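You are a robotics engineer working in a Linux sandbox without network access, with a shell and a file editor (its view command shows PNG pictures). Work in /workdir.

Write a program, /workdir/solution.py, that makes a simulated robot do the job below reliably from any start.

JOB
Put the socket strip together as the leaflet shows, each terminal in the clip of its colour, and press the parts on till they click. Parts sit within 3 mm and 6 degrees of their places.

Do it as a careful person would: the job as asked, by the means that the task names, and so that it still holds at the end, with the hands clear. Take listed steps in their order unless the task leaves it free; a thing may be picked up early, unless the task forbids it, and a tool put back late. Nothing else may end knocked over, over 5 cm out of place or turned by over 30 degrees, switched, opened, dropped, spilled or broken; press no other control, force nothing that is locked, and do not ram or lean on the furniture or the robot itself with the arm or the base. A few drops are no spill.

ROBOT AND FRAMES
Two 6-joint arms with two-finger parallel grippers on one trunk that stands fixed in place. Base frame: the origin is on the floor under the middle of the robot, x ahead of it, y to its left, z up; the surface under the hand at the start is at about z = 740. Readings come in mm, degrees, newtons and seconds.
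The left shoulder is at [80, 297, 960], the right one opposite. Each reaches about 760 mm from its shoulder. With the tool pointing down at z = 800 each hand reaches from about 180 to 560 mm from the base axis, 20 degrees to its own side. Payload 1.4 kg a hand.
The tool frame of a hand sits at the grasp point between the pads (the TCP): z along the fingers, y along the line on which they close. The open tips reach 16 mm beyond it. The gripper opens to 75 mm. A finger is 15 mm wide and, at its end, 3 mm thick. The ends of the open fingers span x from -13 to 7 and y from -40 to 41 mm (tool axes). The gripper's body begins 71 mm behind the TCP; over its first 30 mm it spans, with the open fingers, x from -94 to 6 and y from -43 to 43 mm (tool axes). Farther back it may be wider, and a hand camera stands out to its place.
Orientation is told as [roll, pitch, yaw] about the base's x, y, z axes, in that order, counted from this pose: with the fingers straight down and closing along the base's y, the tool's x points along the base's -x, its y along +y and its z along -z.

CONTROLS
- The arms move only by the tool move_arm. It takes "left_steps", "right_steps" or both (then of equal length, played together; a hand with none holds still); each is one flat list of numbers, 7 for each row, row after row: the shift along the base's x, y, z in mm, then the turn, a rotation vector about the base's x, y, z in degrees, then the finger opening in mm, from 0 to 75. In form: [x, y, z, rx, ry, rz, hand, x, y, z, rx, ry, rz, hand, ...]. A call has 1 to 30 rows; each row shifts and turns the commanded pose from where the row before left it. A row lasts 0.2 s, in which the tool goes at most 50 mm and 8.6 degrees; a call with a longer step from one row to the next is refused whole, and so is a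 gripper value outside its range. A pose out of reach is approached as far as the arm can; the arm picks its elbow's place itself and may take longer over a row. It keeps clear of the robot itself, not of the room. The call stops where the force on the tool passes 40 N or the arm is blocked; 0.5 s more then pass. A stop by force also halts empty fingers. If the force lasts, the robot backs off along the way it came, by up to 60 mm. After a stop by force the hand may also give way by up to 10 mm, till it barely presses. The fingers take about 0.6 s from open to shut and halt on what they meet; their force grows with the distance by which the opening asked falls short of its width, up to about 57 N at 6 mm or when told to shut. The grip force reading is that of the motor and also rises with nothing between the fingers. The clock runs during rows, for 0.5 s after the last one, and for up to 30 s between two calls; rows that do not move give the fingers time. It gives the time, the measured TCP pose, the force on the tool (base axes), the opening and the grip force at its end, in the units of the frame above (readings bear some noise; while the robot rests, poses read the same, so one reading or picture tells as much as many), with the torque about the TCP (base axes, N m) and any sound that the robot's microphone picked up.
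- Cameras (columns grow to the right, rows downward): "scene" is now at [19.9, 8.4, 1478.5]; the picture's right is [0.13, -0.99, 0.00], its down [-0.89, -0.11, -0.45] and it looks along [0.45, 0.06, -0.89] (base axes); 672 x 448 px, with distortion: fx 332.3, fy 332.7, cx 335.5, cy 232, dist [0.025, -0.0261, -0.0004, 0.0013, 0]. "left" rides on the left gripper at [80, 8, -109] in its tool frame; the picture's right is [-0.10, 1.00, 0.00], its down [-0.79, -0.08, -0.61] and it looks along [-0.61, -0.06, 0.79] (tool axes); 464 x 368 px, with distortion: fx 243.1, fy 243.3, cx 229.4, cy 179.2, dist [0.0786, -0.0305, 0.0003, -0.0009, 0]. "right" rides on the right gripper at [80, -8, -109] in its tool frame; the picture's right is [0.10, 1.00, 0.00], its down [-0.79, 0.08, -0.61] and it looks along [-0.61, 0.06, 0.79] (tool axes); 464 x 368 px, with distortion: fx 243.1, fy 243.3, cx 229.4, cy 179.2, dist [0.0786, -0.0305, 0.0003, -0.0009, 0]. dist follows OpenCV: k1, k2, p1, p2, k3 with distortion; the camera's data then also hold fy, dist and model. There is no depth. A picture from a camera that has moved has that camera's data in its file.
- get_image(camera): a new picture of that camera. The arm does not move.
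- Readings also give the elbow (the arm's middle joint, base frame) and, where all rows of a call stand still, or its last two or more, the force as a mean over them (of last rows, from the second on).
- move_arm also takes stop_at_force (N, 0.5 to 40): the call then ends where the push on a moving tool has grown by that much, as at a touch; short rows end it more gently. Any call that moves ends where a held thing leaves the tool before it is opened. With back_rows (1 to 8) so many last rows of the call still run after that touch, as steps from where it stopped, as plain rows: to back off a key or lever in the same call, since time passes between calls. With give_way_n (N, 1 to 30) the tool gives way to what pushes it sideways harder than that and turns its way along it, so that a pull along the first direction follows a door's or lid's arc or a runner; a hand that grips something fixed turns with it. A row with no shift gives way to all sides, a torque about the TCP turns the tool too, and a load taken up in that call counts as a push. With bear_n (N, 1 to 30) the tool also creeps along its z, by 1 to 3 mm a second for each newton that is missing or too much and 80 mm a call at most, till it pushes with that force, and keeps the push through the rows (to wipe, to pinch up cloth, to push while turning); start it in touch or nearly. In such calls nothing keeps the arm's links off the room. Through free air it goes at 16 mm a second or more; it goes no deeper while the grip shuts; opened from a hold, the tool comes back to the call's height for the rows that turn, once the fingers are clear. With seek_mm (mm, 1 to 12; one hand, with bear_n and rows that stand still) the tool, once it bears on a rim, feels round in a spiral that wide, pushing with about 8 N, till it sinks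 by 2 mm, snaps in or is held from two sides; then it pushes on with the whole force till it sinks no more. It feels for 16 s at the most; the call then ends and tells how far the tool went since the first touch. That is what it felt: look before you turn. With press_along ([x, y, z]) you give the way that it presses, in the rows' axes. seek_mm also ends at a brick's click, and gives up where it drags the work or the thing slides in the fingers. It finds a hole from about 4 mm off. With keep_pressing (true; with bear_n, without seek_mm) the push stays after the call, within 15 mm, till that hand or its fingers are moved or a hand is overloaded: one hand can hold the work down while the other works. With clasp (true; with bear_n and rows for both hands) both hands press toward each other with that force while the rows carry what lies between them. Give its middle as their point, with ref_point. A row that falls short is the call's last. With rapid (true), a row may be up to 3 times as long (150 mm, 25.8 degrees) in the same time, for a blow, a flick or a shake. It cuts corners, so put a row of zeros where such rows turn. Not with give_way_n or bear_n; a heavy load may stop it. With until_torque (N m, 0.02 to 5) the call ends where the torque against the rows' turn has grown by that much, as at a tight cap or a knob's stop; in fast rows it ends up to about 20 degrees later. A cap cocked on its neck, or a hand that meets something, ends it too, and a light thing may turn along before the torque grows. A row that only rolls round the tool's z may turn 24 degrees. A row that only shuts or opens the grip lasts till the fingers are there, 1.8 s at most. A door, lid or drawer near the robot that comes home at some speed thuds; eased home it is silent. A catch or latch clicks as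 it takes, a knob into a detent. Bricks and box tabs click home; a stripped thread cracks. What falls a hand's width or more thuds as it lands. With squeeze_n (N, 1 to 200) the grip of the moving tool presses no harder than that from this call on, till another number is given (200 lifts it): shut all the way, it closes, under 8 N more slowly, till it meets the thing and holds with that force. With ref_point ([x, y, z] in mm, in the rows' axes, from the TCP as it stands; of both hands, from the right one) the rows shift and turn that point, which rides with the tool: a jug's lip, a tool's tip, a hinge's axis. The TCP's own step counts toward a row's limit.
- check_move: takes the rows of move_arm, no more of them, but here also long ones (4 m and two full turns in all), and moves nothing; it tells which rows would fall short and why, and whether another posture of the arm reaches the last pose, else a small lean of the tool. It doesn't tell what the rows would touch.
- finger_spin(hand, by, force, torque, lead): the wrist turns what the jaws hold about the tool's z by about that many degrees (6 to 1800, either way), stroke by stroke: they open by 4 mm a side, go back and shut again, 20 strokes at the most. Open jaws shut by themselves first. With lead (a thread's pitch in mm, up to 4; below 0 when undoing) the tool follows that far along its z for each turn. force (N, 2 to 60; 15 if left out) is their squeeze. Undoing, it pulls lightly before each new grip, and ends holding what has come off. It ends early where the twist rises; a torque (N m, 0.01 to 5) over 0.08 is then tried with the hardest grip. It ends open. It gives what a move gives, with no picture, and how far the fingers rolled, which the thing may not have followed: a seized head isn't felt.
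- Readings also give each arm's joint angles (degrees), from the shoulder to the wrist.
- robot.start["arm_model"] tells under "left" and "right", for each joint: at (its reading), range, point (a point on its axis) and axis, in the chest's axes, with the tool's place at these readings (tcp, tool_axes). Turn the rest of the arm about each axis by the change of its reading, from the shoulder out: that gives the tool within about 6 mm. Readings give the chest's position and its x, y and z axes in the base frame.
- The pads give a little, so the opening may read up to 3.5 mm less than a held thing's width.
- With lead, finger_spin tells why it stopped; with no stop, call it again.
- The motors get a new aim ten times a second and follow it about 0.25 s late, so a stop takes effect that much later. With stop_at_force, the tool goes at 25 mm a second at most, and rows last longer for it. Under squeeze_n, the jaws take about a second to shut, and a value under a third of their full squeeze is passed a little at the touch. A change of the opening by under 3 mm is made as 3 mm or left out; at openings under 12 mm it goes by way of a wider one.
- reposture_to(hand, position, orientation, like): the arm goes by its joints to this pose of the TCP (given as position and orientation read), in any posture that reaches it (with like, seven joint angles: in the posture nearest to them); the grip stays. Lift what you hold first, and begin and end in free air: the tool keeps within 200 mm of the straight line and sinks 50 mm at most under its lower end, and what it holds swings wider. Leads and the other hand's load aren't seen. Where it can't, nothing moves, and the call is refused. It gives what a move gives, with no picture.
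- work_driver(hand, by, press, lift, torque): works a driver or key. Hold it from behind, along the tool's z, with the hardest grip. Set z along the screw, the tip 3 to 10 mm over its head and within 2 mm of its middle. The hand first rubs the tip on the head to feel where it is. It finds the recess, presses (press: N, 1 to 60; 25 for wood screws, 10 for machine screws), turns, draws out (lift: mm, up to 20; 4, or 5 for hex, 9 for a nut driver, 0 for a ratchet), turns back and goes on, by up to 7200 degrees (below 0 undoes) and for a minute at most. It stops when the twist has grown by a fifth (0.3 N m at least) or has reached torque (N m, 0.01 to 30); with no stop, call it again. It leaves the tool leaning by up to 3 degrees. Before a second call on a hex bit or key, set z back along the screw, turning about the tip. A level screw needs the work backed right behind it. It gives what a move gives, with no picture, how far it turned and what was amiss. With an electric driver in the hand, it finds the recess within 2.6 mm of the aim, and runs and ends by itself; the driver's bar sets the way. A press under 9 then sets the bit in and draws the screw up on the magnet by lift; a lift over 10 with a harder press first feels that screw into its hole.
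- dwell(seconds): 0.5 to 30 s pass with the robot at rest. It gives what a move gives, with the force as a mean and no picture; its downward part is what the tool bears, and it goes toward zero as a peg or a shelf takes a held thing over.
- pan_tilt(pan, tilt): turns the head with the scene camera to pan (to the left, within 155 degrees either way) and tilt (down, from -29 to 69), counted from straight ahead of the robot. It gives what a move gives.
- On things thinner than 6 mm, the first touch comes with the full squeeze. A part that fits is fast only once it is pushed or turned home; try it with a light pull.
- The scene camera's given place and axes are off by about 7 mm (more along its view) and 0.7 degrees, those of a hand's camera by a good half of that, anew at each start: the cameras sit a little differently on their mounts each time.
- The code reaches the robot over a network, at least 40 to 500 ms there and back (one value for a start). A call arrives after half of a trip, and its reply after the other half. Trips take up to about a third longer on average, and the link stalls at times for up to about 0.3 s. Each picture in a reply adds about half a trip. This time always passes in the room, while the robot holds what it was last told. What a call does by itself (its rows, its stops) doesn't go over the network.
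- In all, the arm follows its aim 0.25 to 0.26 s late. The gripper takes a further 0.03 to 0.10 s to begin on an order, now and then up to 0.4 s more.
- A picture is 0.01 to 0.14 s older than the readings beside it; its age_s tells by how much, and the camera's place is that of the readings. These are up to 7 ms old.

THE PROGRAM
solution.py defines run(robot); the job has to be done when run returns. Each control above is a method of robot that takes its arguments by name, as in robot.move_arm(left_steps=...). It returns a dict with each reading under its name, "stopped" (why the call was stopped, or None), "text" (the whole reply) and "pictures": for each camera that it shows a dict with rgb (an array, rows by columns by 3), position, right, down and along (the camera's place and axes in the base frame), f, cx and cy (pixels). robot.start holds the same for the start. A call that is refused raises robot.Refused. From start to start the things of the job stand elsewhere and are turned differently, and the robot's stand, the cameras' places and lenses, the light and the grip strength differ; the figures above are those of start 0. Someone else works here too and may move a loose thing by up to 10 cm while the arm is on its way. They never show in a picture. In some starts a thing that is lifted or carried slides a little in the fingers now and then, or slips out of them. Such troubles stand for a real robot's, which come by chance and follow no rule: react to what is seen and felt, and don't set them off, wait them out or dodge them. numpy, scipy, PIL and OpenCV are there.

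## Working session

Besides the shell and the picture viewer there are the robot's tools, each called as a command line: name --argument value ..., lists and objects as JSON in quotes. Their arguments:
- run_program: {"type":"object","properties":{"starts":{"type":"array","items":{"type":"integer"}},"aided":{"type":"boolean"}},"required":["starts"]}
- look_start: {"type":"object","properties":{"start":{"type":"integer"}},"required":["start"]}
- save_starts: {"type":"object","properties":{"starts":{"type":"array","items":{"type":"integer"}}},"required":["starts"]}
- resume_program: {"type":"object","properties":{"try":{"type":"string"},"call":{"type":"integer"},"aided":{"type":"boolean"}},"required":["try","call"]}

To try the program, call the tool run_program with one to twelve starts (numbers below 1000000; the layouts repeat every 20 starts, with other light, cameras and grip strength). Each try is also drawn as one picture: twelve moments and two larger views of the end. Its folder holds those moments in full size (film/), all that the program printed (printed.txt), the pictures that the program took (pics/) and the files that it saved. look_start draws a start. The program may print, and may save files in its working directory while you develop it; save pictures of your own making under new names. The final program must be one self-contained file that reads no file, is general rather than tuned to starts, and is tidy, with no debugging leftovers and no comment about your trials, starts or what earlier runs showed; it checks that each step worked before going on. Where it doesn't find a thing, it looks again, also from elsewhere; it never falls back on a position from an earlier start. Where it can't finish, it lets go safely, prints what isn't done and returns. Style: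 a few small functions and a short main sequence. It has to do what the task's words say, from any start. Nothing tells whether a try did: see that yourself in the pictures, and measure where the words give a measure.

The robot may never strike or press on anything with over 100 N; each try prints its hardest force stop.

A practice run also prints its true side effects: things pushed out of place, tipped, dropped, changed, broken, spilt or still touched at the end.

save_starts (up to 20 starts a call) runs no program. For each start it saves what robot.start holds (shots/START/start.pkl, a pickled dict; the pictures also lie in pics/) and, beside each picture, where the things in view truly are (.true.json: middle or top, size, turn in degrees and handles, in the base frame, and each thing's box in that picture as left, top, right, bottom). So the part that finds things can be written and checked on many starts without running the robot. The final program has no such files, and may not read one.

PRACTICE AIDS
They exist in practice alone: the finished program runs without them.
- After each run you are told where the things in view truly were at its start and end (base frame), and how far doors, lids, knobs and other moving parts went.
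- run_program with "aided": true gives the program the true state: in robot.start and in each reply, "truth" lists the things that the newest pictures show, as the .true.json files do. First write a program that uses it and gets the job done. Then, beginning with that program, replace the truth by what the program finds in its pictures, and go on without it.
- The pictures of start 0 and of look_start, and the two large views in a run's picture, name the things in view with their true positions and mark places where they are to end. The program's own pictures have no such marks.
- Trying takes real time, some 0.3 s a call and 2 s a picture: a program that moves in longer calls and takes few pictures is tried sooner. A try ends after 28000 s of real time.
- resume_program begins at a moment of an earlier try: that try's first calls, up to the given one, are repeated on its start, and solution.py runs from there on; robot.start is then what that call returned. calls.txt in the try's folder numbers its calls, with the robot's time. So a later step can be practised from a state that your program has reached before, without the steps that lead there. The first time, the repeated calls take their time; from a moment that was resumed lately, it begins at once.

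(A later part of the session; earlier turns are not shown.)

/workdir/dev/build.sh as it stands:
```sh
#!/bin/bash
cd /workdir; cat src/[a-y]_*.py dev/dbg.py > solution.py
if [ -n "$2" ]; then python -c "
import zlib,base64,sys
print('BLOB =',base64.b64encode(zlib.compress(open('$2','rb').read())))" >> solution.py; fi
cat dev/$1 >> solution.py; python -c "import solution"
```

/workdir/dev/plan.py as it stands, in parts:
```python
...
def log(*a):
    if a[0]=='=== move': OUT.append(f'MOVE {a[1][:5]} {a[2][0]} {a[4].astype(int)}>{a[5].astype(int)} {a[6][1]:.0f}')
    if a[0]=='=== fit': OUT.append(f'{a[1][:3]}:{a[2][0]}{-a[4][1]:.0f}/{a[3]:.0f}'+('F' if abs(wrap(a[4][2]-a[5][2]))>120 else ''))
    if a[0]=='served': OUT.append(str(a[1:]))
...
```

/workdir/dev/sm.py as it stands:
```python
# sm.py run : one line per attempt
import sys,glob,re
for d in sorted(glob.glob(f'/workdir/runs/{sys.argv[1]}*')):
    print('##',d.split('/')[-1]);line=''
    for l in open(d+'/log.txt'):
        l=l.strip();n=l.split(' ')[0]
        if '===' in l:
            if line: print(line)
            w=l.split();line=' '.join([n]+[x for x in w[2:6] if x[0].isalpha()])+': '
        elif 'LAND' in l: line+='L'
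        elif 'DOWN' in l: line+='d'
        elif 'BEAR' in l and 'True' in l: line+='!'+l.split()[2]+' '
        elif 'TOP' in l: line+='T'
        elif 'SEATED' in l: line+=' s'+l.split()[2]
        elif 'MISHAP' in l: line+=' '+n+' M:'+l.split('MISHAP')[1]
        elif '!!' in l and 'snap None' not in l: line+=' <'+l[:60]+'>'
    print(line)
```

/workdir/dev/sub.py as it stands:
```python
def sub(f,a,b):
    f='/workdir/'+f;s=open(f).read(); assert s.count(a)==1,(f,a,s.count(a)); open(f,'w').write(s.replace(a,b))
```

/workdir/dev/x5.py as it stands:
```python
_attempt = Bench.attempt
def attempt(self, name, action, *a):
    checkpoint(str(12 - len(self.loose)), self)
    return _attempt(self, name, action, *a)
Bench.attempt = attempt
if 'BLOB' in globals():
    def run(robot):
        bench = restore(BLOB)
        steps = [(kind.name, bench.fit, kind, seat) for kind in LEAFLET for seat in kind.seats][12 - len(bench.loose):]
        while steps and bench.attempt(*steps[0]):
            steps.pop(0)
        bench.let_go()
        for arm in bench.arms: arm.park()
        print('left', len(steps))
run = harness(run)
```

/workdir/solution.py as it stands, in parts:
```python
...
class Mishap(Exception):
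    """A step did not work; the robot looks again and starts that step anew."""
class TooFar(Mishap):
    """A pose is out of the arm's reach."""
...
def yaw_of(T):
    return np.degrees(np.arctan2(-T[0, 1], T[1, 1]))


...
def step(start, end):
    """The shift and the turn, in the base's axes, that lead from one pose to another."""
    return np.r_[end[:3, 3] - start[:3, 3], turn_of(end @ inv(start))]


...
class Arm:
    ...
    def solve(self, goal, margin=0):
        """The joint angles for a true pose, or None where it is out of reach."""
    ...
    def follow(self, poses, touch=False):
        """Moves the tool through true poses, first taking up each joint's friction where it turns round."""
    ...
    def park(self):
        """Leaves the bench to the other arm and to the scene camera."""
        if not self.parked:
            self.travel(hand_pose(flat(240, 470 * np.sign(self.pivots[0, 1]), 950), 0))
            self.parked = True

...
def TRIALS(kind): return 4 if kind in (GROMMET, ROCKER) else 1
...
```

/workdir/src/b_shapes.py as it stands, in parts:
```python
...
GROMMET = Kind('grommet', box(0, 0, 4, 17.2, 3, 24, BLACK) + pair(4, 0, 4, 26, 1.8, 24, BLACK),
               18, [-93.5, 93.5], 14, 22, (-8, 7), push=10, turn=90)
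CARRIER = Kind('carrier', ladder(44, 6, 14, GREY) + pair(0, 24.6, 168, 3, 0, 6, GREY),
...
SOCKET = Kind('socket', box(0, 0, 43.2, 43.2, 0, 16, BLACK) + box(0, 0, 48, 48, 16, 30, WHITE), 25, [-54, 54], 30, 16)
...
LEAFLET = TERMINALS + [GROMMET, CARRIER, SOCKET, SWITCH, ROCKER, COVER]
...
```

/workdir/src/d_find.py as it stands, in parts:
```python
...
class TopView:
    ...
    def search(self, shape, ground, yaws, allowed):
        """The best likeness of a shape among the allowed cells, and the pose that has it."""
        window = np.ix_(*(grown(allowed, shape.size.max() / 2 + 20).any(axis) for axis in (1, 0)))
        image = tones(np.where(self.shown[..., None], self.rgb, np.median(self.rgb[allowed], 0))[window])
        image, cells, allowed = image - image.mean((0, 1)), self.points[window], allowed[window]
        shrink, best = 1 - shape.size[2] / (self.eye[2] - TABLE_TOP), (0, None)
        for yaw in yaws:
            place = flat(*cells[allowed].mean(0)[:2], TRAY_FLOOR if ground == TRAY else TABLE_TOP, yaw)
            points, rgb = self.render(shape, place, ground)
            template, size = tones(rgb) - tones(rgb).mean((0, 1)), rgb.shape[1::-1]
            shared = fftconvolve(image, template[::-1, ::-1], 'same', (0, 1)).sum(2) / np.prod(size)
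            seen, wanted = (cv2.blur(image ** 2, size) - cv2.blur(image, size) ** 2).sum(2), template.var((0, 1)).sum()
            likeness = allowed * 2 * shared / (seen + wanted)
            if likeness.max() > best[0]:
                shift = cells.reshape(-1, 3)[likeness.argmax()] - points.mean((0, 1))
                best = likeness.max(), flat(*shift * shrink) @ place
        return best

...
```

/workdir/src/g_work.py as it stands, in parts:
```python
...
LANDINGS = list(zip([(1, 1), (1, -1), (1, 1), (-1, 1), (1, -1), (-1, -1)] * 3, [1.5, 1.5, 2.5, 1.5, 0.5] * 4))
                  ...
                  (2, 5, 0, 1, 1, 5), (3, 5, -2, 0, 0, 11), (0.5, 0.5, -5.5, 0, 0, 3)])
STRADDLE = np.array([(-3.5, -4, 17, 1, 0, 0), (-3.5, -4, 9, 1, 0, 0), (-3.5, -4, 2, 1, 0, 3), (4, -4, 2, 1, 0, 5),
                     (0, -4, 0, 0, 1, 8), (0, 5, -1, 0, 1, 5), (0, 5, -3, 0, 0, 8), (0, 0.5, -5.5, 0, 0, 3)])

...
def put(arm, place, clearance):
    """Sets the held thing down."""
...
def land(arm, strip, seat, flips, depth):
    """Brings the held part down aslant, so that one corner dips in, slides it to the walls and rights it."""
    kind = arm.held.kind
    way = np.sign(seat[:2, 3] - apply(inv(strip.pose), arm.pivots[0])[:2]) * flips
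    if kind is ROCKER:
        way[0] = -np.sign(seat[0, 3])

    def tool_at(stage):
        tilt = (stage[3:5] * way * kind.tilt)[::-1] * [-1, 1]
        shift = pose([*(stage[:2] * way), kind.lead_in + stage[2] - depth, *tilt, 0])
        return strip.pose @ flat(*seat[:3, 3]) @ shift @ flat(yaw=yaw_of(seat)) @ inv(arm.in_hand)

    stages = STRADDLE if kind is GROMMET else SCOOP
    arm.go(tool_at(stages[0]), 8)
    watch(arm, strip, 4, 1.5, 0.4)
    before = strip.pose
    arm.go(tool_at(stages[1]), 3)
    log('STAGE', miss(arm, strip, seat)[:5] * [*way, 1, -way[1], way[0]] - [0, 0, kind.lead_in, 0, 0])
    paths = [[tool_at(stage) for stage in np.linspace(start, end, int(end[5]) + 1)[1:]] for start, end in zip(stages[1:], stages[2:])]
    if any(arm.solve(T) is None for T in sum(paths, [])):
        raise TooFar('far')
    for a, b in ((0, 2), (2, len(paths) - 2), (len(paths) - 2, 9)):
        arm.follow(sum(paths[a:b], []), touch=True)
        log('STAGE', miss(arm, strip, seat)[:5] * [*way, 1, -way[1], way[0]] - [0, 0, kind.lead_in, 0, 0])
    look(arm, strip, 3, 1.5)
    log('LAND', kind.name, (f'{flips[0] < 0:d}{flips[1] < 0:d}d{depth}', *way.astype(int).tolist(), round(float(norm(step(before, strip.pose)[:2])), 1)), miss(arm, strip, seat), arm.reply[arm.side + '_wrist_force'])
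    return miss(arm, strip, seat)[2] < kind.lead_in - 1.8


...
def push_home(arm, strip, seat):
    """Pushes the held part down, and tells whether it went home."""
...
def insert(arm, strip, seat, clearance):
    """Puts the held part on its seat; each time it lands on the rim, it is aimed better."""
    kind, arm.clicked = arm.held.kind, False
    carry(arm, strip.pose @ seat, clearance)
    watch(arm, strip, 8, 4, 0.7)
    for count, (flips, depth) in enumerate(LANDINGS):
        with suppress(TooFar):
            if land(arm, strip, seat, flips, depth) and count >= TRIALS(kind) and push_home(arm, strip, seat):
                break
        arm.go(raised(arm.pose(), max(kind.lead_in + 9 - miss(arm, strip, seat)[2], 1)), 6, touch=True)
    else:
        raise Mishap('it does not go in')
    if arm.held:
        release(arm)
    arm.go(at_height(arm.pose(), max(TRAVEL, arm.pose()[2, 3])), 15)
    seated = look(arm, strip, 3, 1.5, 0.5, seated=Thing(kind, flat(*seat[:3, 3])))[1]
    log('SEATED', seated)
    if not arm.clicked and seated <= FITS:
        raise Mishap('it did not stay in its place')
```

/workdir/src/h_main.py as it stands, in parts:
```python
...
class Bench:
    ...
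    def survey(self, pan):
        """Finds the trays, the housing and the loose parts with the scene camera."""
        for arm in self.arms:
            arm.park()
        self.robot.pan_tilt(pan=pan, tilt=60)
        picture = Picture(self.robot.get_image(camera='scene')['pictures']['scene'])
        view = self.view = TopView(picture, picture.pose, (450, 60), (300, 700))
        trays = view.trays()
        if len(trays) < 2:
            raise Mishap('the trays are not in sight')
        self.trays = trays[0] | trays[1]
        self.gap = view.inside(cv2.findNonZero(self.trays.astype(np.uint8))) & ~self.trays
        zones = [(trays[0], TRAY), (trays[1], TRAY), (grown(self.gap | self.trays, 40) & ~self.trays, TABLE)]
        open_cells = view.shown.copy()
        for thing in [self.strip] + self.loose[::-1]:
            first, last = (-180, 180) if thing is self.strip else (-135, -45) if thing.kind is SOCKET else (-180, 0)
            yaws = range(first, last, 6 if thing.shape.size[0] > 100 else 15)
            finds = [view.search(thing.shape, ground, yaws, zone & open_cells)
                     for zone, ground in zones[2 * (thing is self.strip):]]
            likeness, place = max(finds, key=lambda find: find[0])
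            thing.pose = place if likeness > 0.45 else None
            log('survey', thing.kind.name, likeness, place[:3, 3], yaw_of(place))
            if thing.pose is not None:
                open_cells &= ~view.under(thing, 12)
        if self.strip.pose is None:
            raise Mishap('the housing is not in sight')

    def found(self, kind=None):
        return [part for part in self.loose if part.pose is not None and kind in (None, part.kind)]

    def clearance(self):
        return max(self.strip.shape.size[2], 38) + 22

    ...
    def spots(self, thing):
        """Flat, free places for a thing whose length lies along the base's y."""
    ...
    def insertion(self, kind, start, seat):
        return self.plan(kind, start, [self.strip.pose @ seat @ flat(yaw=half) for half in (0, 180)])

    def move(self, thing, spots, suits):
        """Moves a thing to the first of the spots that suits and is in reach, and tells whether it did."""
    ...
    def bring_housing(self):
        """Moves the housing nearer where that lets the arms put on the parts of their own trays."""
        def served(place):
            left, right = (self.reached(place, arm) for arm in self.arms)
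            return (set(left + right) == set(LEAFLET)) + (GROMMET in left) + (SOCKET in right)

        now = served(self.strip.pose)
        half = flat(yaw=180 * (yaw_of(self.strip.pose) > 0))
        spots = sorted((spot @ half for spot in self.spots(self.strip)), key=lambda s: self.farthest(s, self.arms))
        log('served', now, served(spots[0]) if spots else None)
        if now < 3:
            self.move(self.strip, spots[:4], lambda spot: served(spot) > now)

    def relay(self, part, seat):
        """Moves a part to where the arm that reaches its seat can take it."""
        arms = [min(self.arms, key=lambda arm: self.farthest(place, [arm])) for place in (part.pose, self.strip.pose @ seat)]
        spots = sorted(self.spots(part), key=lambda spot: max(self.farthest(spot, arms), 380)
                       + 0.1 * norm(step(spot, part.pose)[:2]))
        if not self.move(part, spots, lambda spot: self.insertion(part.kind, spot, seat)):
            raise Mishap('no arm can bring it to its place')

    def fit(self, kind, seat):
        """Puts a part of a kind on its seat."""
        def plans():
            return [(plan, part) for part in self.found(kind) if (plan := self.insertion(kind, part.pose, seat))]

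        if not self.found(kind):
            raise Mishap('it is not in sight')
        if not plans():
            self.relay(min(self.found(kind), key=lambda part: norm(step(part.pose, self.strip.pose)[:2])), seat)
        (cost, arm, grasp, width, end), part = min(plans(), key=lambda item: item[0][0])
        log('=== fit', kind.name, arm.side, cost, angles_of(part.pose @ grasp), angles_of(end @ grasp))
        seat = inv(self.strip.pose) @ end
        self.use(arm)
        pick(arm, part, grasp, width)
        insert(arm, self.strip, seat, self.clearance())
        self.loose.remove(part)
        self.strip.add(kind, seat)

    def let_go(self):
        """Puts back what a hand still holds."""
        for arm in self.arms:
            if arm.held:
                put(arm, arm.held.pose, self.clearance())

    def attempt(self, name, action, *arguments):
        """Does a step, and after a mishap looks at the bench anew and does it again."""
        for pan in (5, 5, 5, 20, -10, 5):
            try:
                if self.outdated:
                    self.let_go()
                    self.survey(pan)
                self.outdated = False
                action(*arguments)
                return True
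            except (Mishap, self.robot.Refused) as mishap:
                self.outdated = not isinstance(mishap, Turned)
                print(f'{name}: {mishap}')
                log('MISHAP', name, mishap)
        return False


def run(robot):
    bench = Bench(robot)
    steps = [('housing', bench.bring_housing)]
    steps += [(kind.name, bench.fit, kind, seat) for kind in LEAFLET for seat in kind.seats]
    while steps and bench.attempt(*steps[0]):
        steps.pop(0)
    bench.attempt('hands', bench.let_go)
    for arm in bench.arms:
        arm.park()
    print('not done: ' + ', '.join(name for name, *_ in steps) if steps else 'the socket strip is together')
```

View /workdir/start0/pics/000_scene.png

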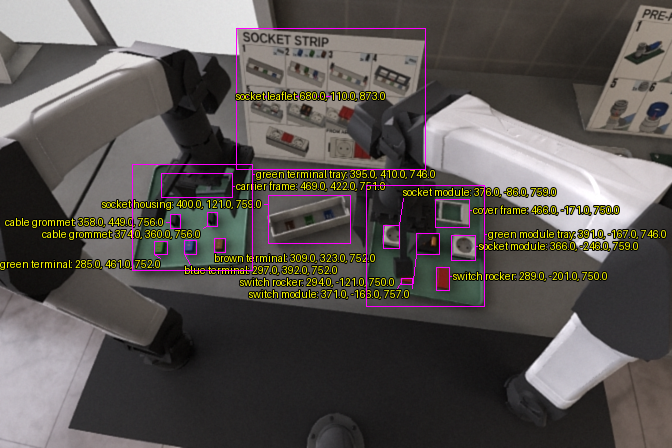

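```bash
cd /workdir && cp -r src dev/src_028 && python - <<'E'
exec(open('dev/sub.py').read())
sub('src/g_work.py','''    paths = [[tool_at(stage) for stage in np.linspace(start, end, int(end[5]) + 1)[1:]] for start, end in zip(stages[1:], stages[2:])]
    if any(arm.solve(T) is None for T in sum(paths, [])):
        raise TooFar('far')
    for a, b in ((0, 2), (2, len(paths) - 2), (len(paths) - 2, 9)):
        arm.follow(sum(paths[a:b], []), touch=True)
''','''    for start, end in zip(stages[1:], stages[2:]):
        arm.follow([tool_at(stage) for stage in np.linspace(start, end, int(end[5]) + 1)[1:]], touch=True)
''')
sub('src/g_work.py','''    before = strip.pose
''','''    before = strip.pose  # dev
''')
sub('src/g_work.py','''    for count, (flips, depth) in enumerate(LANDINGS):
        with suppress(TooFar):
            if land(arm, strip, seat, flips, depth) and count >= TRIALS(kind) and push_home(arm, strip, seat):''','''    for flips, depth in LANDINGS:
        with suppress(TooFar):
            if land(arm, strip, seat, flips, depth) and push_home(arm, strip, seat):''')
sub('src/g_work.py','''STRADDLE = np.array([(-3.5, -4, 17, 1, 0, 0), (-3.5, -4, 9, 1, 0, 0), (-3.5, -4, 2, 1, 0, 3), (4, -4, 2, 1, 0, 5),
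                     (0, -4, 0, 0, 1, 8), (0, 5, -1, 0, 1, 5), (0, 5, -3, 0, 0, 8), (0, 0.5, -5.5, 0, 0, 3)])''',
'''STRADDLE = np.array([(-3, -3, 17, 1, 0, 0), (-3, -3, 9, 1, 0, 0), (-3, -3, 3, 1, 0, 3), (5, -3, 3, 1, 0, 5),
                     (0, -3, 0.5, 0, 1, 10), (0, 6, 0, 0, 1, 5), (0, 5, -3, 0, 0, 8), (0, 0.5, -5.5, 0, 0, 3)])''')
sub('src/b_shapes.py','(-8, 7), push=10','(-12, 10), push=10')
sub('src/h_main.py','''        for arm in self.arms:
            arm.park()
        self.robot.pan_tilt''','''        self.clear()
        self.robot.pan_tilt''')
sub('src/h_main.py','''    def let_go(self):
        """Puts back what a hand still holds."""
        for arm in self.arms:
            if arm.held:
                put(arm, arm.held.pose, self.clearance())
''','''    def clear(self):
        """Puts back what a hand still holds, and takes both hands away."""
        for arm in self.arms:
            if arm.held:
                put(arm, arm.held.pose, self.clearance())
            arm.park()
''')
sub('src/h_main.py','''                    self.let_go()
                    self.survey(pan)''','''                    self.survey(pan)''')
sub('src/h_main.py','''    bench.attempt('hands', bench.let_go)
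    for arm in bench.arms:
        arm.park()
''','''    for _ in range(3):
        with suppress(Mishap, robot.Refused):
            bench.clear()
''')
sub('src/h_main.py','''            return (set(left + right) == set(LEAFLET)) + (GROMMET in left) + (SOCKET in right)
''','''            return 3 * (set(left + right) == set(LEAFLET)) + (GROMMET in left) + (SOCKET in right)
''')
sub('src/h_main.py','''        if now < 3:
            self.move(self.strip, spots[:4], lambda spot: served(spot) > now)
''','''        self.move(self.strip, spots[:4], lambda spot: served(spot) > now)
''')
sub('src/h_main.py','''        if not self.move(part, spots, lambda spot: self.insertion(part.kind, spot, seat)):
            raise Mishap('no arm can bring it to its place')
''','''        self.move(part, spots, lambda spot: self.insertion(part.kind, spot, seat))
''')
sub('src/h_main.py','''        if not plans():
            self.relay(min(self.found(kind), key=lambda part: norm(step(part.pose, self.strip.pose)[:2])), seat)
''','''        if not plans():
            self.bring_housing()
        if not plans():
            self.relay(min(self.found(kind), key=lambda part: norm(step(part.pose, self.strip.pose)[:2])), seat)
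        if not plans():
            raise Mishap('no arm can bring it to its place')
''')
sub('src/h_main.py',"log('survey', thing.kind.name, likeness, place[:3, 3], yaw_of(place))","log('survey', thing.kind.name, likeness, *([place[:3, 3], yaw_of(place)] if place is not None else []))")
sub('src/d_find.py','''        window = np.ix_(''','''        if not allowed.any():
            return 0, None
        window = np.ix_(''')
s=open('dev/x5.py').read().replace('''        bench.let_go()
        for arm in bench.arms: arm.park()
''','''        bench.clear()
''');open('dev/x5.py','w').write(s)
E
cat > dev/final.py <<'E'
# builds the final solution.py: the sources without the development lines
import glob,re
out=[]
for f in sorted(glob.glob('/workdir/src/[a-y]_*.py')):
    for l in open(f):
        if re.match(r'\s*(log|debug|lagged)\(',l) or l.rstrip().endswith('# dev'): continue
        out.append(l)
s=''.join(out).rstrip()+'\n'
open('/workdir/solution.py','w').write(s)
for i,l in enumerate(s.split('\n')):
    if len(l)>120: print('long',i+1,len(l))
print(len(s.split('\n')),'lines')
E
python dev/final.py && python -c "import solution" && python -m pyflakes solution.py 2>&1 | head; cat dev/plan.py | head -40
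```

```text
long 979 121
long 1009 125
1067 lines
python3.13: No module named pyflakes
# dry run of the planner on the true layouts
exec(open('/workdir/dev/lib.py').read())
NAMES={'brown terminal':'brown','green terminal':'green terminal','blue terminal':'blue','socket':'socket module','switch':'switch module'}
OUT=[]
def log(*a):
    if a[0]=='=== move': OUT.append(f'MOVE {a[1][:5]} {a[2][0]} {a[4].astype(int)}>{a[5].astype(int)} {a[6][1]:.0f}')
    if a[0]=='=== fit': OUT.append(f'{a[1][:3]}:{a[2][0]}{-a[4][1]:.0f}/{a[3]:.0f}'+('F' if abs(wrap(a[4][2]-a[5][2]))>120 else ''))
    if a[0]=='served': OUT.append(str(a[1:]))
def pick(arm,thing,grasp,width): arm.held=thing
def put(arm,place,c): arm.held.pose=place;arm.held=None
def insert(arm,*a): arm.held=None
Bench.use=lambda s,a:None
class Rb: pass
for s in map(int,sys.argv[1:]):
    rb=Rb();rb.start=start(s);b=Bench(rb);TH=things(s);OUT.clear();t0=time.time()
    g=lambda n:[flat(*t['centre'][:2],t['foot_top_z'][0],t['yaw']) for t in TH if n in t['name'] and ('tray' in n)==('tray' in t['name'])]
    b.strip.pose=g('housing')[0]
    for k in LEAFLET:
        for part,T in zip([p for p in b.loose if p.kind is k],g(NAMES.get(k.name,k.name))): part.pose=T
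    p=Picture(rb.start['pictures']['scene']);v=b.view=TopView(p,p.pose,(450,60),(300,700))
    tr=[(abs(apply(inv(T),v.points)[...,:2])<[130,150]).all(2) for T in g('terminal tray')+g('module tray')]
    tr=tr if len(tr)==2 else v.trays();b.trays=tr[0]|tr[1];b.gap=v.inside(cv2.findNonZero(b.trays.astype(np.uint8)))&~b.trays
    try:
        b.bring_housing()
        for k in LEAFLET:
            for seat in k.seats: b.fit(k,seat)
    except Mishap as m: OUT.append('FAIL '+k.name+' '+str(m))
    print(s,*OUT,f'{time.time()-t0:.0f}s',flush=True)
```

```bash
cd /workdir && bash dev/build.sh x5.py
```

```text
(no output)
```

run_program --starts '[11,12,18,2,8,9]' --aided true

```text
start 11: the program ran to its end; ended at 492 s after 234 calls; force stops 0; side effects: none; picture: runs/029_start11/film.png
truly, at the start (base frame, mm): socket housing middle [528.0, 155.0, 759.0], turned -99.0 degrees; cable grommet middle [498.0, 475.0, 756.0], turned -76.0 degrees; cable grommet middle [519.0, 387.0, 756.0], turned -76.0 degrees; brown terminal middle [458.0, 346.0, 752.0], turned -76.0 degrees; green terminal middle [424.0, 482.0, 752.0], turned -76.0 degrees; blue terminal middle [441.0, 414.0, 752.0], turned -76.0 degrees; carrier frame middle [611.0, 456.0, 751.0], turned -76.0 degrees; socket module middle [540.0, -28.0, 759.0], turned -89.0 degrees; socket module middle [543.0, -187.0, 759.0], turned -89.0 degrees; switch module middle [542.0, -107.0, 757.0], turned -89.0 degrees; switch rocker middle [461.0, -69.0, 750.0], turned -89.0 degrees; switch rocker middle [463.0, -149.0, 750.0], turned -89.0 degrees; cover frame middle [616.0, -97.0, 750.0], turned -88.0 degrees; green terminal tray middle [538.0, 438.0, 746.0], turned -76.0 degrees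; spray rose middle [690.0, -455.0, 754.0], turned -90.0 degrees
truly, at the end (base frame, mm): socket housing middle [532.0, 147.0, 759.0], turned -99.0 degrees; cable grommet middle [517.0, 55.0, 766.0], turned -100.0 degrees; cable grommet middle [548.0, 239.0, 766.0], turned -98.0 degrees; brown terminal middle [541.0, 196.0, 753.0], turned -99.0 degrees; green terminal middle [532.0, 147.0, 753.0], turned -99.0 degrees; blue terminal middle [524.0, 98.0, 753.0], turned -100.0 degrees; carrier frame middle [429.0, 171.0, 747.0], turned -91.0 degrees; socket module middle [540.0, -28.0, 759.0], turned -89.0 degrees; socket module middle [543.0, -187.0, 759.0], turned -89.0 degrees; switch module middle [542.0, -107.0, 757.0], turned -89.0 degrees; switch rocker middle [461.0, -69.0, 750.0], turned -89.0 degrees; switch rocker middle [463.0, -149.0, 750.0], turned -89.0 degrees; cover frame middle [616.0, -97.0, 750.0], turned -88.0 degrees; green terminal tray middle [538.0, 438.0, 746.0], turned -76.0 degrees
carrier: it slipped out of the fingers
carrier: the carrier is not where it was
carrier: the carrier is not where it was
carrier: the carrier is not where it was
carrier: the carrier is not where it was
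carrier: the carrier is not where it was
not done: carrier, socket, socket, switch, rocker, rocker, cover

start 12: the program ran to its end; ended at 1058 s after 522 calls; force stops 0; side effects: none; picture: runs/029_start12/film.png
truly, at the start (base frame, mm): socket housing middle [471.0, 168.0, 759.0], turned -122.0 degrees; cable grommet middle [457.0, 508.0, 756.0], turned -99.0 degrees; cable grommet middle [443.0, 419.0, 756.0], turned -99.0 degrees; brown terminal middle [370.0, 405.0, 752.0], turned -99.0 degrees; green terminal middle [391.0, 543.0, 752.0], turned -99.0 degrees; blue terminal middle [381.0, 474.0, 752.0], turned -99.0 degrees; carrier frame middle [554.0, 448.0, 751.0], turned -99.0 degrees; socket module middle [476.0, -28.0, 759.0], turned -100.0 degrees; socket module middle [447.0, -185.0, 759.0], turned -100.0 degrees; switch module middle [461.0, -107.0, 757.0], turned -100.0 degrees; switch rocker middle [390.0, -53.0, 750.0], turned -100.0 degrees; switch rocker middle [375.0, -131.0, 750.0], turned -100.0 degrees; cover frame middle [555.0, -124.0, 750.0], turned -100.0 degrees; green terminal tray middle [479.0, 459.0, 746.0], turned -99.0 degrees; green module tray middle [481.0, -110.0, 746.0], turned -100.0 degrees; spray rose middle [640.0, -455.0, 754.0], turned -90.0 degrees
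truly, at the end (base frame, mm): socket housing middle [506.0, 177.0, 759.0], turned -120.0 degrees; cable grommet middle [459.0, 97.0, 766.0], turned -120.0 degrees; carrier frame middle [506.0, 177.0, 779.0], turned -120.0 degrees; socket module middle [533.0, 224.0, 785.0], turned 60.0 degrees; socket module middle [479.0, 130.0, 785.0], turned -120.0 degrees; switch rocker middle [512.0, 187.0, 797.0], turned 59.0 degrees; switch rocker middle [500.0, 167.0, 797.0], turned 59.0 degrees; cover frame middle [506.0, 177.0, 792.0], turned 60.0 degrees; green terminal tray middle [479.0, 459.0, 746.0], turned -99.0 degrees
carrier: the carrier is not where it was
the socket strip is together

start 18: the program ran to its end; ended at 807 s after 448 calls; force stops 0; side effects: none; picture: runs/029_start18/film.png
truly, at the start (base frame, mm): socket housing middle [493.0, 108.0, 759.0], turned -98.0 degrees; cable grommet middle [469.0, 471.0, 756.0], turned -89.0 degrees; cable grommet middle [471.0, 381.0, 756.0], turned -89.0 degrees; brown terminal middle [402.0, 354.0, 752.0], turned -89.0 degrees; green terminal middle [398.0, 494.0, 752.0], turned -89.0 degrees; blue terminal middle [400.0, 424.0, 752.0], turned -89.0 degrees; carrier frame middle [575.0, 429.0, 751.0], turned -89.0 degrees; socket module middle [456.0, -73.0, 759.0], turned -89.0 degrees; socket module middle [457.0, -233.0, 759.0], turned -89.0 degrees; switch module middle [456.0, -153.0, 757.0], turned -89.0 degrees; switch rocker middle [376.0, -114.0, 750.0], turned -89.0 degrees; switch rocker middle [377.0, -194.0, 750.0], turned -89.0 degrees; cover frame middle [551.0, -152.0, 750.0], turned -89.0 degrees; green terminal tray middle [500.0, 427.0, 746.0], turned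 -89.0 degrees; green module tray middle [476.0, -153.0, 746.0], turned -89.0 degrees; spray rose middle [640.0, -505.0, 754.0], turned -90.0 degrees
truly, at the end (base frame, mm): socket housing middle [413.0, 76.0, 759.0], turned -87.0 degrees; cable grommet middle [418.0, -18.0, 766.0], turned -87.0 degrees; carrier frame middle [413.0, 76.0, 779.0], turned -87.0 degrees; socket module middle [416.0, 22.0, 785.0], turned -87.0 degrees; socket module middle [411.0, 130.0, 785.0], turned -87.0 degrees; switch module middle [413.0, 76.0, 784.0], turned -87.0 degrees; switch rocker middle [413.0, 88.0, 797.0], turned -87.0 degrees; switch rocker middle [414.0, 64.0, 797.0], turned -89.0 degrees; cover frame middle [413.0, 76.0, 792.0], turned -87.0 degrees; green terminal tray middle [500.0, 427.0, 746.0], turned -89.0 degrees; spray rose middle [640.0, -505.0, 754.0], turned -90.0 degrees; green module tray middle [476.0, -153.0, 746.0], turned -89.0 degrees; swirl ring middle [640.0, -580.0, 754.0], turned -90.0 degrees
switch: the switch is not where it was
the socket strip is together

start 2: the program ran to its end; ended at 853 s after 440 calls; force stops 0; side effects: none; picture: runs/029_start2/film.png
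truly, at the start (base frame, mm): socket housing middle [464.0, 19.0, 759.0], turned -86.0 degrees; cable grommet middle [459.0, 340.0, 756.0], turned -101.0 degrees; cable grommet middle [442.0, 251.0, 756.0], turned -101.0 degrees; brown terminal middle [368.0, 241.0, 752.0], turned -101.0 degrees; green terminal middle [396.0, 378.0, 752.0], turned -101.0 degrees; blue terminal middle [382.0, 309.0, 752.0], turned -101.0 degrees; carrier frame middle [556.0, 286.0, 751.0], turned 58.0 degrees; socket module middle [474.0, -188.0, 759.0], turned -93.0 degrees; socket module middle [466.0, -348.0, 759.0], turned -93.0 degrees; switch module middle [470.0, -268.0, 757.0], turned -93.0 degrees; switch rocker middle [392.0, -224.0, 750.0], turned -93.0 degrees; switch rocker middle [388.0, -304.0, 750.0], turned -93.0 degrees; cover frame middle [549.0, -263.0, 750.0], turned 92.0 degrees; green module tray middle [490.0, -269.0, 746.0], turned -93.0 degrees; green terminal tray middle [480.0, 290.0, 746.0], turned -101.0 degrees
truly, at the end (base frame, mm): socket housing middle [397.0, -9.0, 759.0], turned -87.0 degrees; cable grommet middle [403.0, -103.0, 766.0], turned -87.0 degrees; brown terminal middle [394.0, 41.0, 753.0], turned -87.0 degrees; green terminal middle [397.0, -9.0, 753.0], turned 92.0 degrees; blue terminal middle [400.0, -59.0, 753.0], turned -88.0 degrees; carrier frame middle [397.0, -9.0, 779.0], turned -87.0 degrees; socket module middle [394.0, 45.0, 785.0], turned -87.0 degrees; socket module middle [400.0, -63.0, 785.0], turned -88.0 degrees; switch module middle [397.0, -9.0, 784.0], turned -87.0 degrees; switch rocker middle [398.0, -21.0, 797.0], turned -89.0 degrees; switch rocker middle [397.0, 3.0, 797.0], turned -87.0 degrees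; cover frame middle [397.0, -9.0, 792.0], turned 93.0 degrees; green terminal tray middle [480.0, 290.0, 746.0], turned -101.0 degrees; green module tray middle [490.0, -269.0, 746.0], turned -93.0 degrees
brown terminal: the brown terminal is not where it was
grommet: the grommet is not where it was
the socket strip is together

start 8: the program ran to its end; ended at 471 s after 216 calls; force stops 0; side effects: none; picture: runs/029_start8/film.png
truly, at the start (base frame, mm): socket housing middle [462.0, 78.0, 759.0], turned -112.0 degrees; cable grommet middle [449.0, 433.0, 756.0], turned -91.0 degrees; cable grommet middle [447.0, 343.0, 756.0], turned -91.0 degrees; brown terminal middle [377.0, 319.0, 752.0], turned -91.0 degrees; green terminal middle [379.0, 459.0, 752.0], turned -91.0 degrees; blue terminal middle [378.0, 389.0, 752.0], turned -91.0 degrees; carrier frame middle [553.0, 386.0, 751.0], turned -91.0 degrees; socket module middle [453.0, -119.0, 759.0], turned -88.0 degrees; socket module middle [458.0, -279.0, 759.0], turned -88.0 degrees; switch module middle [455.0, -199.0, 757.0], turned -88.0 degrees; switch rocker middle [374.0, -161.0, 750.0], turned -88.0 degrees; switch rocker middle [376.0, -241.0, 750.0], turned -88.0 degrees; cover frame middle [550.0, -196.0, 750.0], turned -88.0 degrees; green module tray middle [475.0, -198.0, 746.0], turned -88.0 degrees; green terminal tray middle [478.0, 387.0, 746.0], turned -91.0 degrees; socket leaflet middle [778.0, 113.0, 873.0], turned -89.0 degrees
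truly, at the end (base frame, mm): socket housing middle [392.0, 34.0, 759.0], turned -89.0 degrees; cable grommet middle [390.0, 128.0, 766.0], turned -88.0 degrees; cable grommet middle [394.0, -60.0, 766.0], turned -89.0 degrees; brown terminal middle [391.0, 84.0, 753.0], turned -89.0 degrees; green terminal middle [392.0, 34.0, 753.0], turned 90.0 degrees; blue terminal middle [393.0, -16.0, 753.0], turned -90.0 degrees; carrier frame middle [553.0, 386.0, 751.0], turned -91.0 degrees; socket module middle [453.0, -119.0, 759.0], turned -88.0 degrees; socket module middle [458.0, -279.0, 759.0], turned -88.0 degrees; switch module middle [455.0, -199.0, 757.0], turned -88.0 degrees; switch rocker middle [374.0, -161.0, 750.0], turned -88.0 degrees; switch rocker middle [376.0, -241.0, 750.0], turned -88.0 degrees; cover frame middle [550.0, -196.0, 750.0], turned -88.0 degrees; green terminal tray middle [478.0, 387.0, 746.0], turned -91.0 degrees; green module tray middle [475.0, -198.0, 746.0], turned -88.0 degrees; spray rose middle [640.0, -505.0, 754.0], turned -90.0 degrees
grommet: it did not stay in its place
grommet: the grommet is not where it was
grommet: the grommet is not where it was
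grommet: the grommet is not where it was
grommet: the grommet is not where it was
grommet: the grommet is not where it was
not done: grommet, carrier, socket, socket, switch, rocker, rocker, cover

start 9: the program ran to its end; ended at 875 s after 507 calls; force stops 0; side effects: none; picture: runs/029_start9/film.png
truly, at the start (base frame, mm): socket housing middle [441.0, 126.0, 759.0], turned -91.0 degrees; cable grommet middle [324.0, 429.0, 756.0], turned -88.0 degrees; cable grommet middle [328.0, 339.0, 756.0], turned -88.0 degrees; brown terminal middle [259.0, 311.0, 752.0], turned -88.0 degrees; green terminal middle [253.0, 451.0, 752.0], turned -88.0 degrees; blue terminal middle [256.0, 381.0, 752.0], turned -88.0 degrees; carrier frame middle [452.0, 373.0, 751.0], turned -76.0 degrees; socket module middle [365.0, -67.0, 759.0], turned -92.0 degrees; socket module middle [358.0, -227.0, 759.0], turned -92.0 degrees; switch module middle [361.0, -147.0, 757.0], turned -92.0 degrees; switch rocker middle [283.0, -104.0, 750.0], turned -92.0 degrees; switch rocker middle [280.0, -184.0, 750.0], turned -92.0 degrees; cover frame middle [456.0, -151.0, 750.0], turned -92.0 degrees; green terminal tray middle [356.0, 385.0, 746.0], turned -88.0 degrees; green module tray middle [381.0, -148.0, 746.0], turned -92.0 degrees; socket leaflet middle [674.0, 104.0, 873.0], turned -83.0 degrees
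truly, at the end (base frame, mm): socket housing middle [314.0, 59.0, 759.0], turned -91.0 degrees; cable grommet middle [313.0, -35.0, 766.0], turned -91.0 degrees; carrier frame middle [314.0, 59.0, 779.0], turned -91.0 degrees; socket module middle [314.0, 113.0, 785.0], turned -90.0 degrees; socket module middle [313.0, 5.0, 785.0], turned -91.0 degrees; switch module middle [314.0, 59.0, 784.0], turned -91.0 degrees; switch rocker middle [314.0, 71.0, 797.0], turned -91.0 degrees; switch rocker middle [314.0, 47.0, 797.0], turned -91.0 degrees; cover frame middle [314.0, 59.0, 792.0], turned -91.0 degrees; green terminal tray middle [356.0, 385.0, 746.0], turned -88.0 degrees; spray rose middle [540.0, -505.0, 754.0], turned -90.0 degrees; swirl ring middle [540.0, -580.0, 754.0], turned -90.0 degrees; green module tray middle [384.0, -168.0, 746.0], turned -90.0 degrees; new cartridge middle [535.0, -660.0, 764.0], turned -90.0 degrees; white parts tray middle [600.0, -580.0, 746.0], turned -90.0 degrees
the socket strip is together
```

```bash
cd /workdir; python dev/sm.py 029; grep -n "MISHAP" -B12 runs/029_start11/log.txt | grep -v STAGE | cut -c1-230 | head -90
```

```text
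## 029_start11
[4] fit brown terminal left: Ld!15  s0.85
[44] fit green terminal left: LLd!15  s0.85
[83] fit blue terminal left: Ld!15  s0.85
[112] fit grommet left: Ld s0.89
[141] fit grommet left: Ld s0.89
[170] move carrier left:  <[180] !! None stopped in row 7 (left hand): the held thing l> <[180] !! resync [-0.3  -1.62 -0.66  0.49  0.52 -0.33]> [180] M: carrier it slipped out of the fingers
[184] move carrier left: 
[201] fit carrier left:  [206] M: carrier the carrier is not where it was
[210] fit carrier left:  [212] M: carrier the carrier is not where it was
[216] fit carrier left:  [220] M: carrier the carrier is not where it was
[224] fit carrier left:  [226] M: carrier the carrier is not where it was
[230] fit carrier left:  [232] M: carrier the carrier is not where it was
## 029_start12
[4] fit brown terminal left: Ld!15  s0.85
[42] fit green terminal left: Ld!15  s0.85
[71] fit blue terminal left: Ld!10  s0.85
[99] fit grommet left: Ld s0.90
[128] fit grommet left: Ld s0.89
[157] fit carrier left:  [161] M: carrier the carrier is not where it was
[165] fit carrier left: Ld!20  s0.69
[197] move socket right: 
[216] fit socket left: Ld!15  s0.94
[247] move socket right: 
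[268] fit socket left: Ld!15  s0.96
[299] move switch right: 
[316] fit switch left: Ld!15 T s0.74
[353] fit rocker left: LLd!15  s0.43
[392] fit rocker left: LLLd!15  s0.80
[451] move cover right: 
[468] fit cover left: LLLd!20  s0.97
## 029_start18
[4] move housing left: 
[25] fit brown terminal left: LLLd!15  s0.85
[75] fit green terminal left: Ld!15  s0.85
[104] fit blue terminal left: Ld!15  s0.88
[135] fit grommet left: Ld s0.82
[164] fit grommet left: Ld s0.80
[193] move carrier left: 
[206] fit carrier left: Ld!20  s0.77
[237] fit socket right: Ld!15  s0.94
[275] fit socket right: Ld!15  s0.94
[310] fit switch right:  [314] M: switch the switch is not where it was
[318] fit switch right: Ld!15 T s0.75
[353] fit rocker left: Ld!15  s0.73
[384] fit rocker right: Ld!15  s0.92
[417] fit cover right: Ld!15  s0.97
## 029_start2
[4] move housing left: 
[27] fit brown terminal left:  [32] M: brown terminal the brown terminal is not where it was
[36] fit brown terminal left: Ld!15  s0.85
[65] fit green terminal left: Ld!15  s0.85
[96] fit blue terminal left: Ld!15  s0.86
[125] fit grommet left: Ld s0.76
[156] fit grommet left:  [158] M: grommet the grommet is not where it was
[162] fit grommet left: Ld s0.87
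[197] fit carrier left: Ld!25  s0.64
[230] fit socket right: Ld!15  s0.95
[270] fit socket right: Ld!20  s0.95
[300] fit switch right: Ld!20 T s0.84
[336] fit rocker right: LLd!15  s0.88
[377] fit rocker right: Ld!15  s0.90
[408] fit cover right: Ld!20  s0.97
## 029_start8
[4] move housing left: 
[28] fit brown terminal left: Ld!15  s0.85
[58] fit green terminal left: Ld!15  s0.85
[87] fit blue terminal left: Ld!15  s0.85
[118] fit grommet left: Ld s0.80
[147] fit grommet left: Ld s0.54 [176] M: grommet it did not stay in its place
[180] fit grommet right:  [190] M: grommet the grommet is not where it was
[194] fit grommet left:  [196] M: grommet the grommet is not where it was
[200] fit grommet right:  [202] M: grommet the grommet is not where it was
[206] fit grommet right:  [208] M: grommet the grommet is not where it was
[212] fit grommet right:  [214] M: grommet the grommet is not where it was
## 029_start9
[4] move housing left: 
[27] fit brown terminal left: Ld!15  s0.85
[57] fit green terminal left: LLLLd!15  s0.85
[116] fit blue terminal left: Ld!15  s0.85
[145] fit grommet left: LLLd s0.82
[196] fit grommet left: Ld s0.76
[229] fit carrier left:  <[230] !! resync [-0.93 -1.19  6.05 -6.17  2.77 -2.14]>Ld!20  s0.71
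[269] fit socket left: Ld!20  s0.96
[307] fit socket right: Ld!15  s0.94
[348] fit switch right: Ld!15 T s0.64
[383] fit rocker left: LLLLd!15  s0.69
[444] fit rocker right: Ld!15  s0.87
[475] fit cover right: Ld!20  s0.97
197-[172]    fit 82 carrier [ 0.14 -0.02 -0.12 -0.07 -0.12  0.28 -0.91 -2.8   2.49] score [0.74] [233.]
198-[174]    fit 83 carrier [ 0.21 -0.03  0.09  0.03 -0.08  0.1  -0.64  0.73  0.23] score [0.68] [257.]
199-[174]    fit 84 carrier [ 0.02  0.01  0.01  0.05 -0.08  0.11 -2.5   0.92  0.43] score [0.68] [257.]
200-[176]    fit 85 carrier [-0.01  0.02 -0.04  0.06 -0.07  0.06  0.   -0.25  0.04] score [0.64] [208.]
201-[176]    fit 86 carrier [-0.01  0.   -0.    0.05 -0.07  0.07 -0.01 -0.37  0.04] score [0.64] [208.]
202-[176] grasp err [-0.77  3.05  0.57  0.16  0.02  0.44]
203-[178]    fit 87 carrier [-0.01  0.18  0.08  0.03 -0.01 -0.    0.1  -0.12  0.07] score [0.63] [208.]
204-[178]    fit 88 carrier [-0.    0.18  0.09  0.02 -0.01  0.    0.19 -0.17  0.07] score [0.63] [208.]
205-[178] grasp err [-0.22  1.99  0.46 -0.05 -0.07  0.33]
206-[179] closed 8.70 10
207-[180] !! None stopped in row 7 (left hand): the held thing left the tool; the commanded pose is now the measured one
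208-[180] !! resync [-0.3  -1.62 -0.66  0.49  0.52 -0.33]
209:[180] MISHAP carrier it slipped out of the fingers
--
225-[192]    fit 93 carrier [-0.02  0.18  0.05  0.07  0.01 -0.    0.4  -0.37 -0.06] score [0.67] [226.]
226-[192]    fit 94 carrier [ 0.    0.16  0.09  0.06  0.01 -0.    0.66 -0.42 -0.09] score [0.67] [226.]
227-[192] grasp err [ 0.95 -1.73  3.14 -0.09 -0.16 -0.27]
228-[194]    fit 95 carrier [ 0.    0.03  0.04 -0.01  0.   -0.01 -0.04  0.21  0.13] score [0.63] [232.]
229-[194]    fit 96 carrier [ 0.    0.04  0.02 -0.01  0.   -0.   -0.05  0.27  0.14] score [0.63] [232.]
230-[194] grasp err [-0.12 -0.73 -0.38 -0.02  0.06 -0.29]
231-[195] closed 8.70 10
232-[201] === fit carrier left 4.71 [  0. -15. -90.] [   0.  -15. -102.]
233-[204]    fit 97 carrier [ 0.03 -0.11 -0.16 -0.02 -0.02 -0.06 -0.75 -0.4   0.24] score [0.56] [168.]
234-[204]    fit 98 carrier [ 0.01 -0.12 -0.14 -0.02 -0.02 -0.06 -0.92 -0.48  0.27] score [0.56] [168.]
235-[206]    fit 99 carrier [-0.04 -0.01 -0.11 -0.01  0.07  0.04  0.02 -0.51 -0.13] score [0.46] [195.]
236-[206]    fit 100 carrier [ 0.   -0.07 -0.02  0.01  0.06  0.04  0.16 -1.19 -0.17] score [0.48] [196.]
237:[206] MISHAP carrier the carrier is not where it was
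238-[210] survey housing 0.75 [525.7 161.  740. ] -102.00
239-[210] survey cover 0.70 [606.64 -78.09 744.  ] -90.00
240-[210] survey rocker 0.97 [ 456.57 -130.49  744.  ] -90.00
241-[210] survey rocker 0.97 [456.58 -51.69 744.  ] -90.00
242-[210] survey switch 0.92 [533.56 -89.46 744.  ] -90.00
243-[210] survey socket 0.73 [ 534.99 -167.86  744.  ] -90.00
244-[210] survey socket 0.71 [532.63  -9.49 744.  ] -90.00
245-[210] survey carrier 0.61 [422.88 184.58 740.  ] -90.00
246-[210] === fit carrier left 4.70 [  0. -15. -90.] [   0.  -15. -102.]
247-[212]    fit 101 carrier [-0.21 -0.02 -0.06 -0.02  0.   -0.05  5.13 -2.69  0.24] score [0.48] [171.]
248-[212]    fit 102 carrier [-0.07 -0.04 -0.03 -0.01 -0.02 -0.03  6.12 -3.23  0.11] score [0.49] [171.]
249:[212] MISHAP carrier the carrier is not where it was
--
251-[216] survey cover 0.70 [604.11 -77.85 744.  ] -90.00
252-[216] survey rocker 0.97 [451.58 -53.92 744.  ] -90.00
253-[216] survey rocker 0.96 [ 454.05 -130.26  744.  ] -90.00
254-[216] survey switch 0.92 [528.59 -88.93 744.  ] -90.00
255-[216] survey socket 0.73 [ 532.41 -167.22  744.  ] -90.00
256-[216] survey socket 0.68 [527.65 -11.25 744.  ] -90.00
257-[216] survey carrier 0.60 [420.34 182.36 740.  ] -90.00
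258-[216] === fit carrier left 4.39 [  0. -15. -90.] [   0.  -15. -102.]
259-[218]    fit 103 carrier [-0.12 -0.02 -0.   -0.01 -0.   -0.04  3.19 -0.7   0.16] score [0.59] [172.]
260-[218]    fit 104 carrier [-0.04 -0.02 -0.01 -0.01 -0.01 -0.03  3.77 -0.88  0.08] score [0.59] [172.]
261-[220]    fit 105 carrier [ 0.01 -0.04 -0.03 -0.05 -0.   -0.03 -0.11 -0.09 -0.02] score [0.5] [193.]
262-[220]    fit 106 carrier [ 0.   -0.05 -0.01 -0.04 -0.   -0.03 -0.22 -0.2  -0.01] score [0.49] [193.]
263:[220] MISHAP carrier the carrier is not where it was
264-[224] survey housing 0.72 [530.52 160.58 740.  ] -102.00
265-[224] survey cover 0.70 [611.56 -78.47 744.  ] -90.00
266-[224] survey rocker 0.97 [459.03 -54.41 744.  ] -90.00
267-[224] survey rocker 0.96 [ 461.5  -133.21  744.  ] -90.00
268-[224] survey switch 0.93 [538.45 -90.03 744.  ] -90.00
269-[224] survey socket 0.73 [ 539.84 -168.54  744.  ] -90.00
270-[224] survey socket 0.69 [537.48 -12.57 744.  ] -90.00
271-[224] survey carrier 0.60 [427.81 181.89 740.  ] -90.00
272-[224] === fit carrier left 5.01 [  0. -15. -90.] [   0.  -15. -102.]
273-[226]    fit 107 carrier [-0.13  0.06 -0.17 -0.04  0.02 -0.06  2.43 -6.8   0.37] score [0.45] [199.]
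274-[226]    fit 108 carrier [-0.04 -0.   -0.06 -0.01 -0.01 -0.03  2.89 -7.83  0.32] score [0.47] [200.]
275:[226] MISHAP carrier the carrier is not where it was
276-[230] survey housing 0.76 [525.71 161.   740.  ] -102.00
277-[230] survey cover 0.70 [606.64 -78.09 744.  ] -90.00
278-[230] survey rocker 0.97 [ 456.57 -130.49  744.  ] -90.00
279-[230] survey rocker 0.96 [456.58 -51.69 744.  ] -90.00
280-[230] survey switch 0.93 [533.56 -89.46 744.  ] -90.00
281-[230] survey socket 0.73 [ 534.99 -167.86  744.  ] -90.00
282-[230] survey socket 0.72 [532.63  -9.5  744.  ] -90.00
283-[230] survey carrier 0.60 [422.88 182.13 740.  ] -90.00
284-[230] === fit carrier left 4.70 [  0. -15. -90.] [   0.  -15. -102.]
285-[232]    fit 109 carrier [-0.1  -0.01 -0.05 -0.04 -0.   -0.07  2.62 -2.35  0.17] score [0.49] [170.]
286-[232]    fit 110 carrier [-0.03 -0.02 -0.02 -0.03 -0.01 -0.05  3.03 -2.75  0.12] score [0.49] [170.]
287:[232] MISHAP carrier the carrier is not where it was
```

```bash
cd /workdir && grep -n "did not stay" -B22 runs/029_start8/log.txt | cut -c1-260; cat dev/v.py
```

```text
171-[149]    fit 76 grommet [ 0.11  0.02 -0.08 -0.01 -0.02  0.03 -1.58 -4.55 -1.72] score [0.89] [54.]
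172-[151]    fit 77 grommet [ 0.03  0.06 -0.02 -0.03 -0.03 -0.01 -0.07 -0.36  0.1 ] score [0.91] [52.]
173-[153]    fit 78 grommet [-0.    0.06 -0.02 -0.03 -0.02 -0.05  0.05 -0.14  0.2 ] score [0.9] [46.]
174-[153] grasp err [-1.14 -0.43 -0.76 -0.04  0.18  0.64]
175-[154] closed 11.30 12.0
176-[157]    fit 79 housing [ 0.07  0.08  0.08 -0.39 -0.15  0.41  2.27  5.27  1.03 -0.02 -0.14 -0.03  0.07  0.02 -0.08] score [0.84 0.8 ] [180.  27.]
177-[159]    fit 80 housing [-0.19  0.17  0.14 -0.12 -0.03  0.   -0.26 -1.78 -0.29  0.02  0.02  0.01  0.03  0.01 -0.03] score [0.88 0.9 ] [178.  28.]
178-[160] STAGE [ -3.12  -0.89   9.21  -0.08 -12.03]
179-[161] STAGE [ -2.85  -2.65   1.41   0.14 -11.83]
180-[162] STAGE [  1.32  -2.86   0.39  -0.02 -11.42]
181-[163] STAGE [ 1.7  -1.07  0.49  9.63 -0.36]
182-[164] STAGE [ 1.74  3.85 -0.59 10.42 -0.11]
183-[165] STAGE [-0.49  4.09 -7.    0.58  0.35]
184-[166] STAGE [-0.9   1.9  -9.14 -0.04  0.26]
185-[167]    fit 81 housing [ 0.11  0.01  0.07 -0.13 -0.13 -0.04  0.47  1.33  0.86  0.01  0.05  0.01  0.    0.   -0.01] score [0.84 0.73] [150.  27.]
186-[167] LAND grommet ('00d1.5', 1, 1, 1.4) [-0.46 -1.76 12.47 -0.03  0.14 -0.96] [5.7, -5.0, -1.4]
187-[168] DOWN [ 0.02 -1.91 -1.2  -0.1   0.25 -0.63] [-0.7, 0.1, 4.5]
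188-[169] BEAR 10 [0.6, -1.5, 12.6] False
189-[172]    fit 82 housing [-0.04 -0.16 -0.01  0.01 -0.   -0.02  0.22 -0.1  -0.04 -0.    0.11 -0.02 -0.   -0.02  0.01] score [0.79 0.5 ] [148.  19.]
190-[172] HOME [ 0.59 -1.03  0.92  0.07  0.05 -0.61]
191-[176]    fit 83 housing [-0.01  0.04  0.12 -0.07  0.01  0.04  0.85  0.67 -0.08  0.41  0.04  0.14 -0.01  0.1   0.  ] score [0.84 0.54] [215.  41.]
192-[176] SEATED 0.54
193:[176] MISHAP grommet it did not stay in its place
# usage: v.py run scale idx...   draws fits
import sys,pickle,glob
a=sys.argv[1:];__name__='x';exec(open('/workdir/dev/t1.py').read())
F=pickle.load(open(glob.glob(f'/workdir/runs/{a[0]}*')[0]+'/fits.pkl','rb'));sc=float(a[1]);ims=[]
crop=None;raw=False
for k in a[2:]:
    if k[0]=='c': crop=[int(x) for x in k[1:].split(',')] if k[1:] else None;continue
    if k=='r': raw=not raw;continue
    n,name,d,mask,boxes,poses,g=F[int(k)];p=Picture(d);p.mask=mask
    hand=d['rgb'].shape[1]<500
    im=overlay(p,[Shape(b) for b in boxes],poses,g,sc,None if crop else 15,hand)
    if raw: im=cv2.resize(np.ascontiguousarray(d['rgb']),None,fx=sc,fy=sc,interpolation=cv2.INTER_CUBIC);im=im[::-1,::-1] if hand else im
    if crop: im=im[int(crop[1]*sc):int(crop[3]*sc),int(crop[0]*sc):int(crop[2]*sc)]
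    im=np.ascontiguousarray(im);cv2.putText(im,k,(3,14),0,.5,(0,255,255),1);ims.append(im)
tile(ims,'/workdir/pics/m0.png',1600)
```

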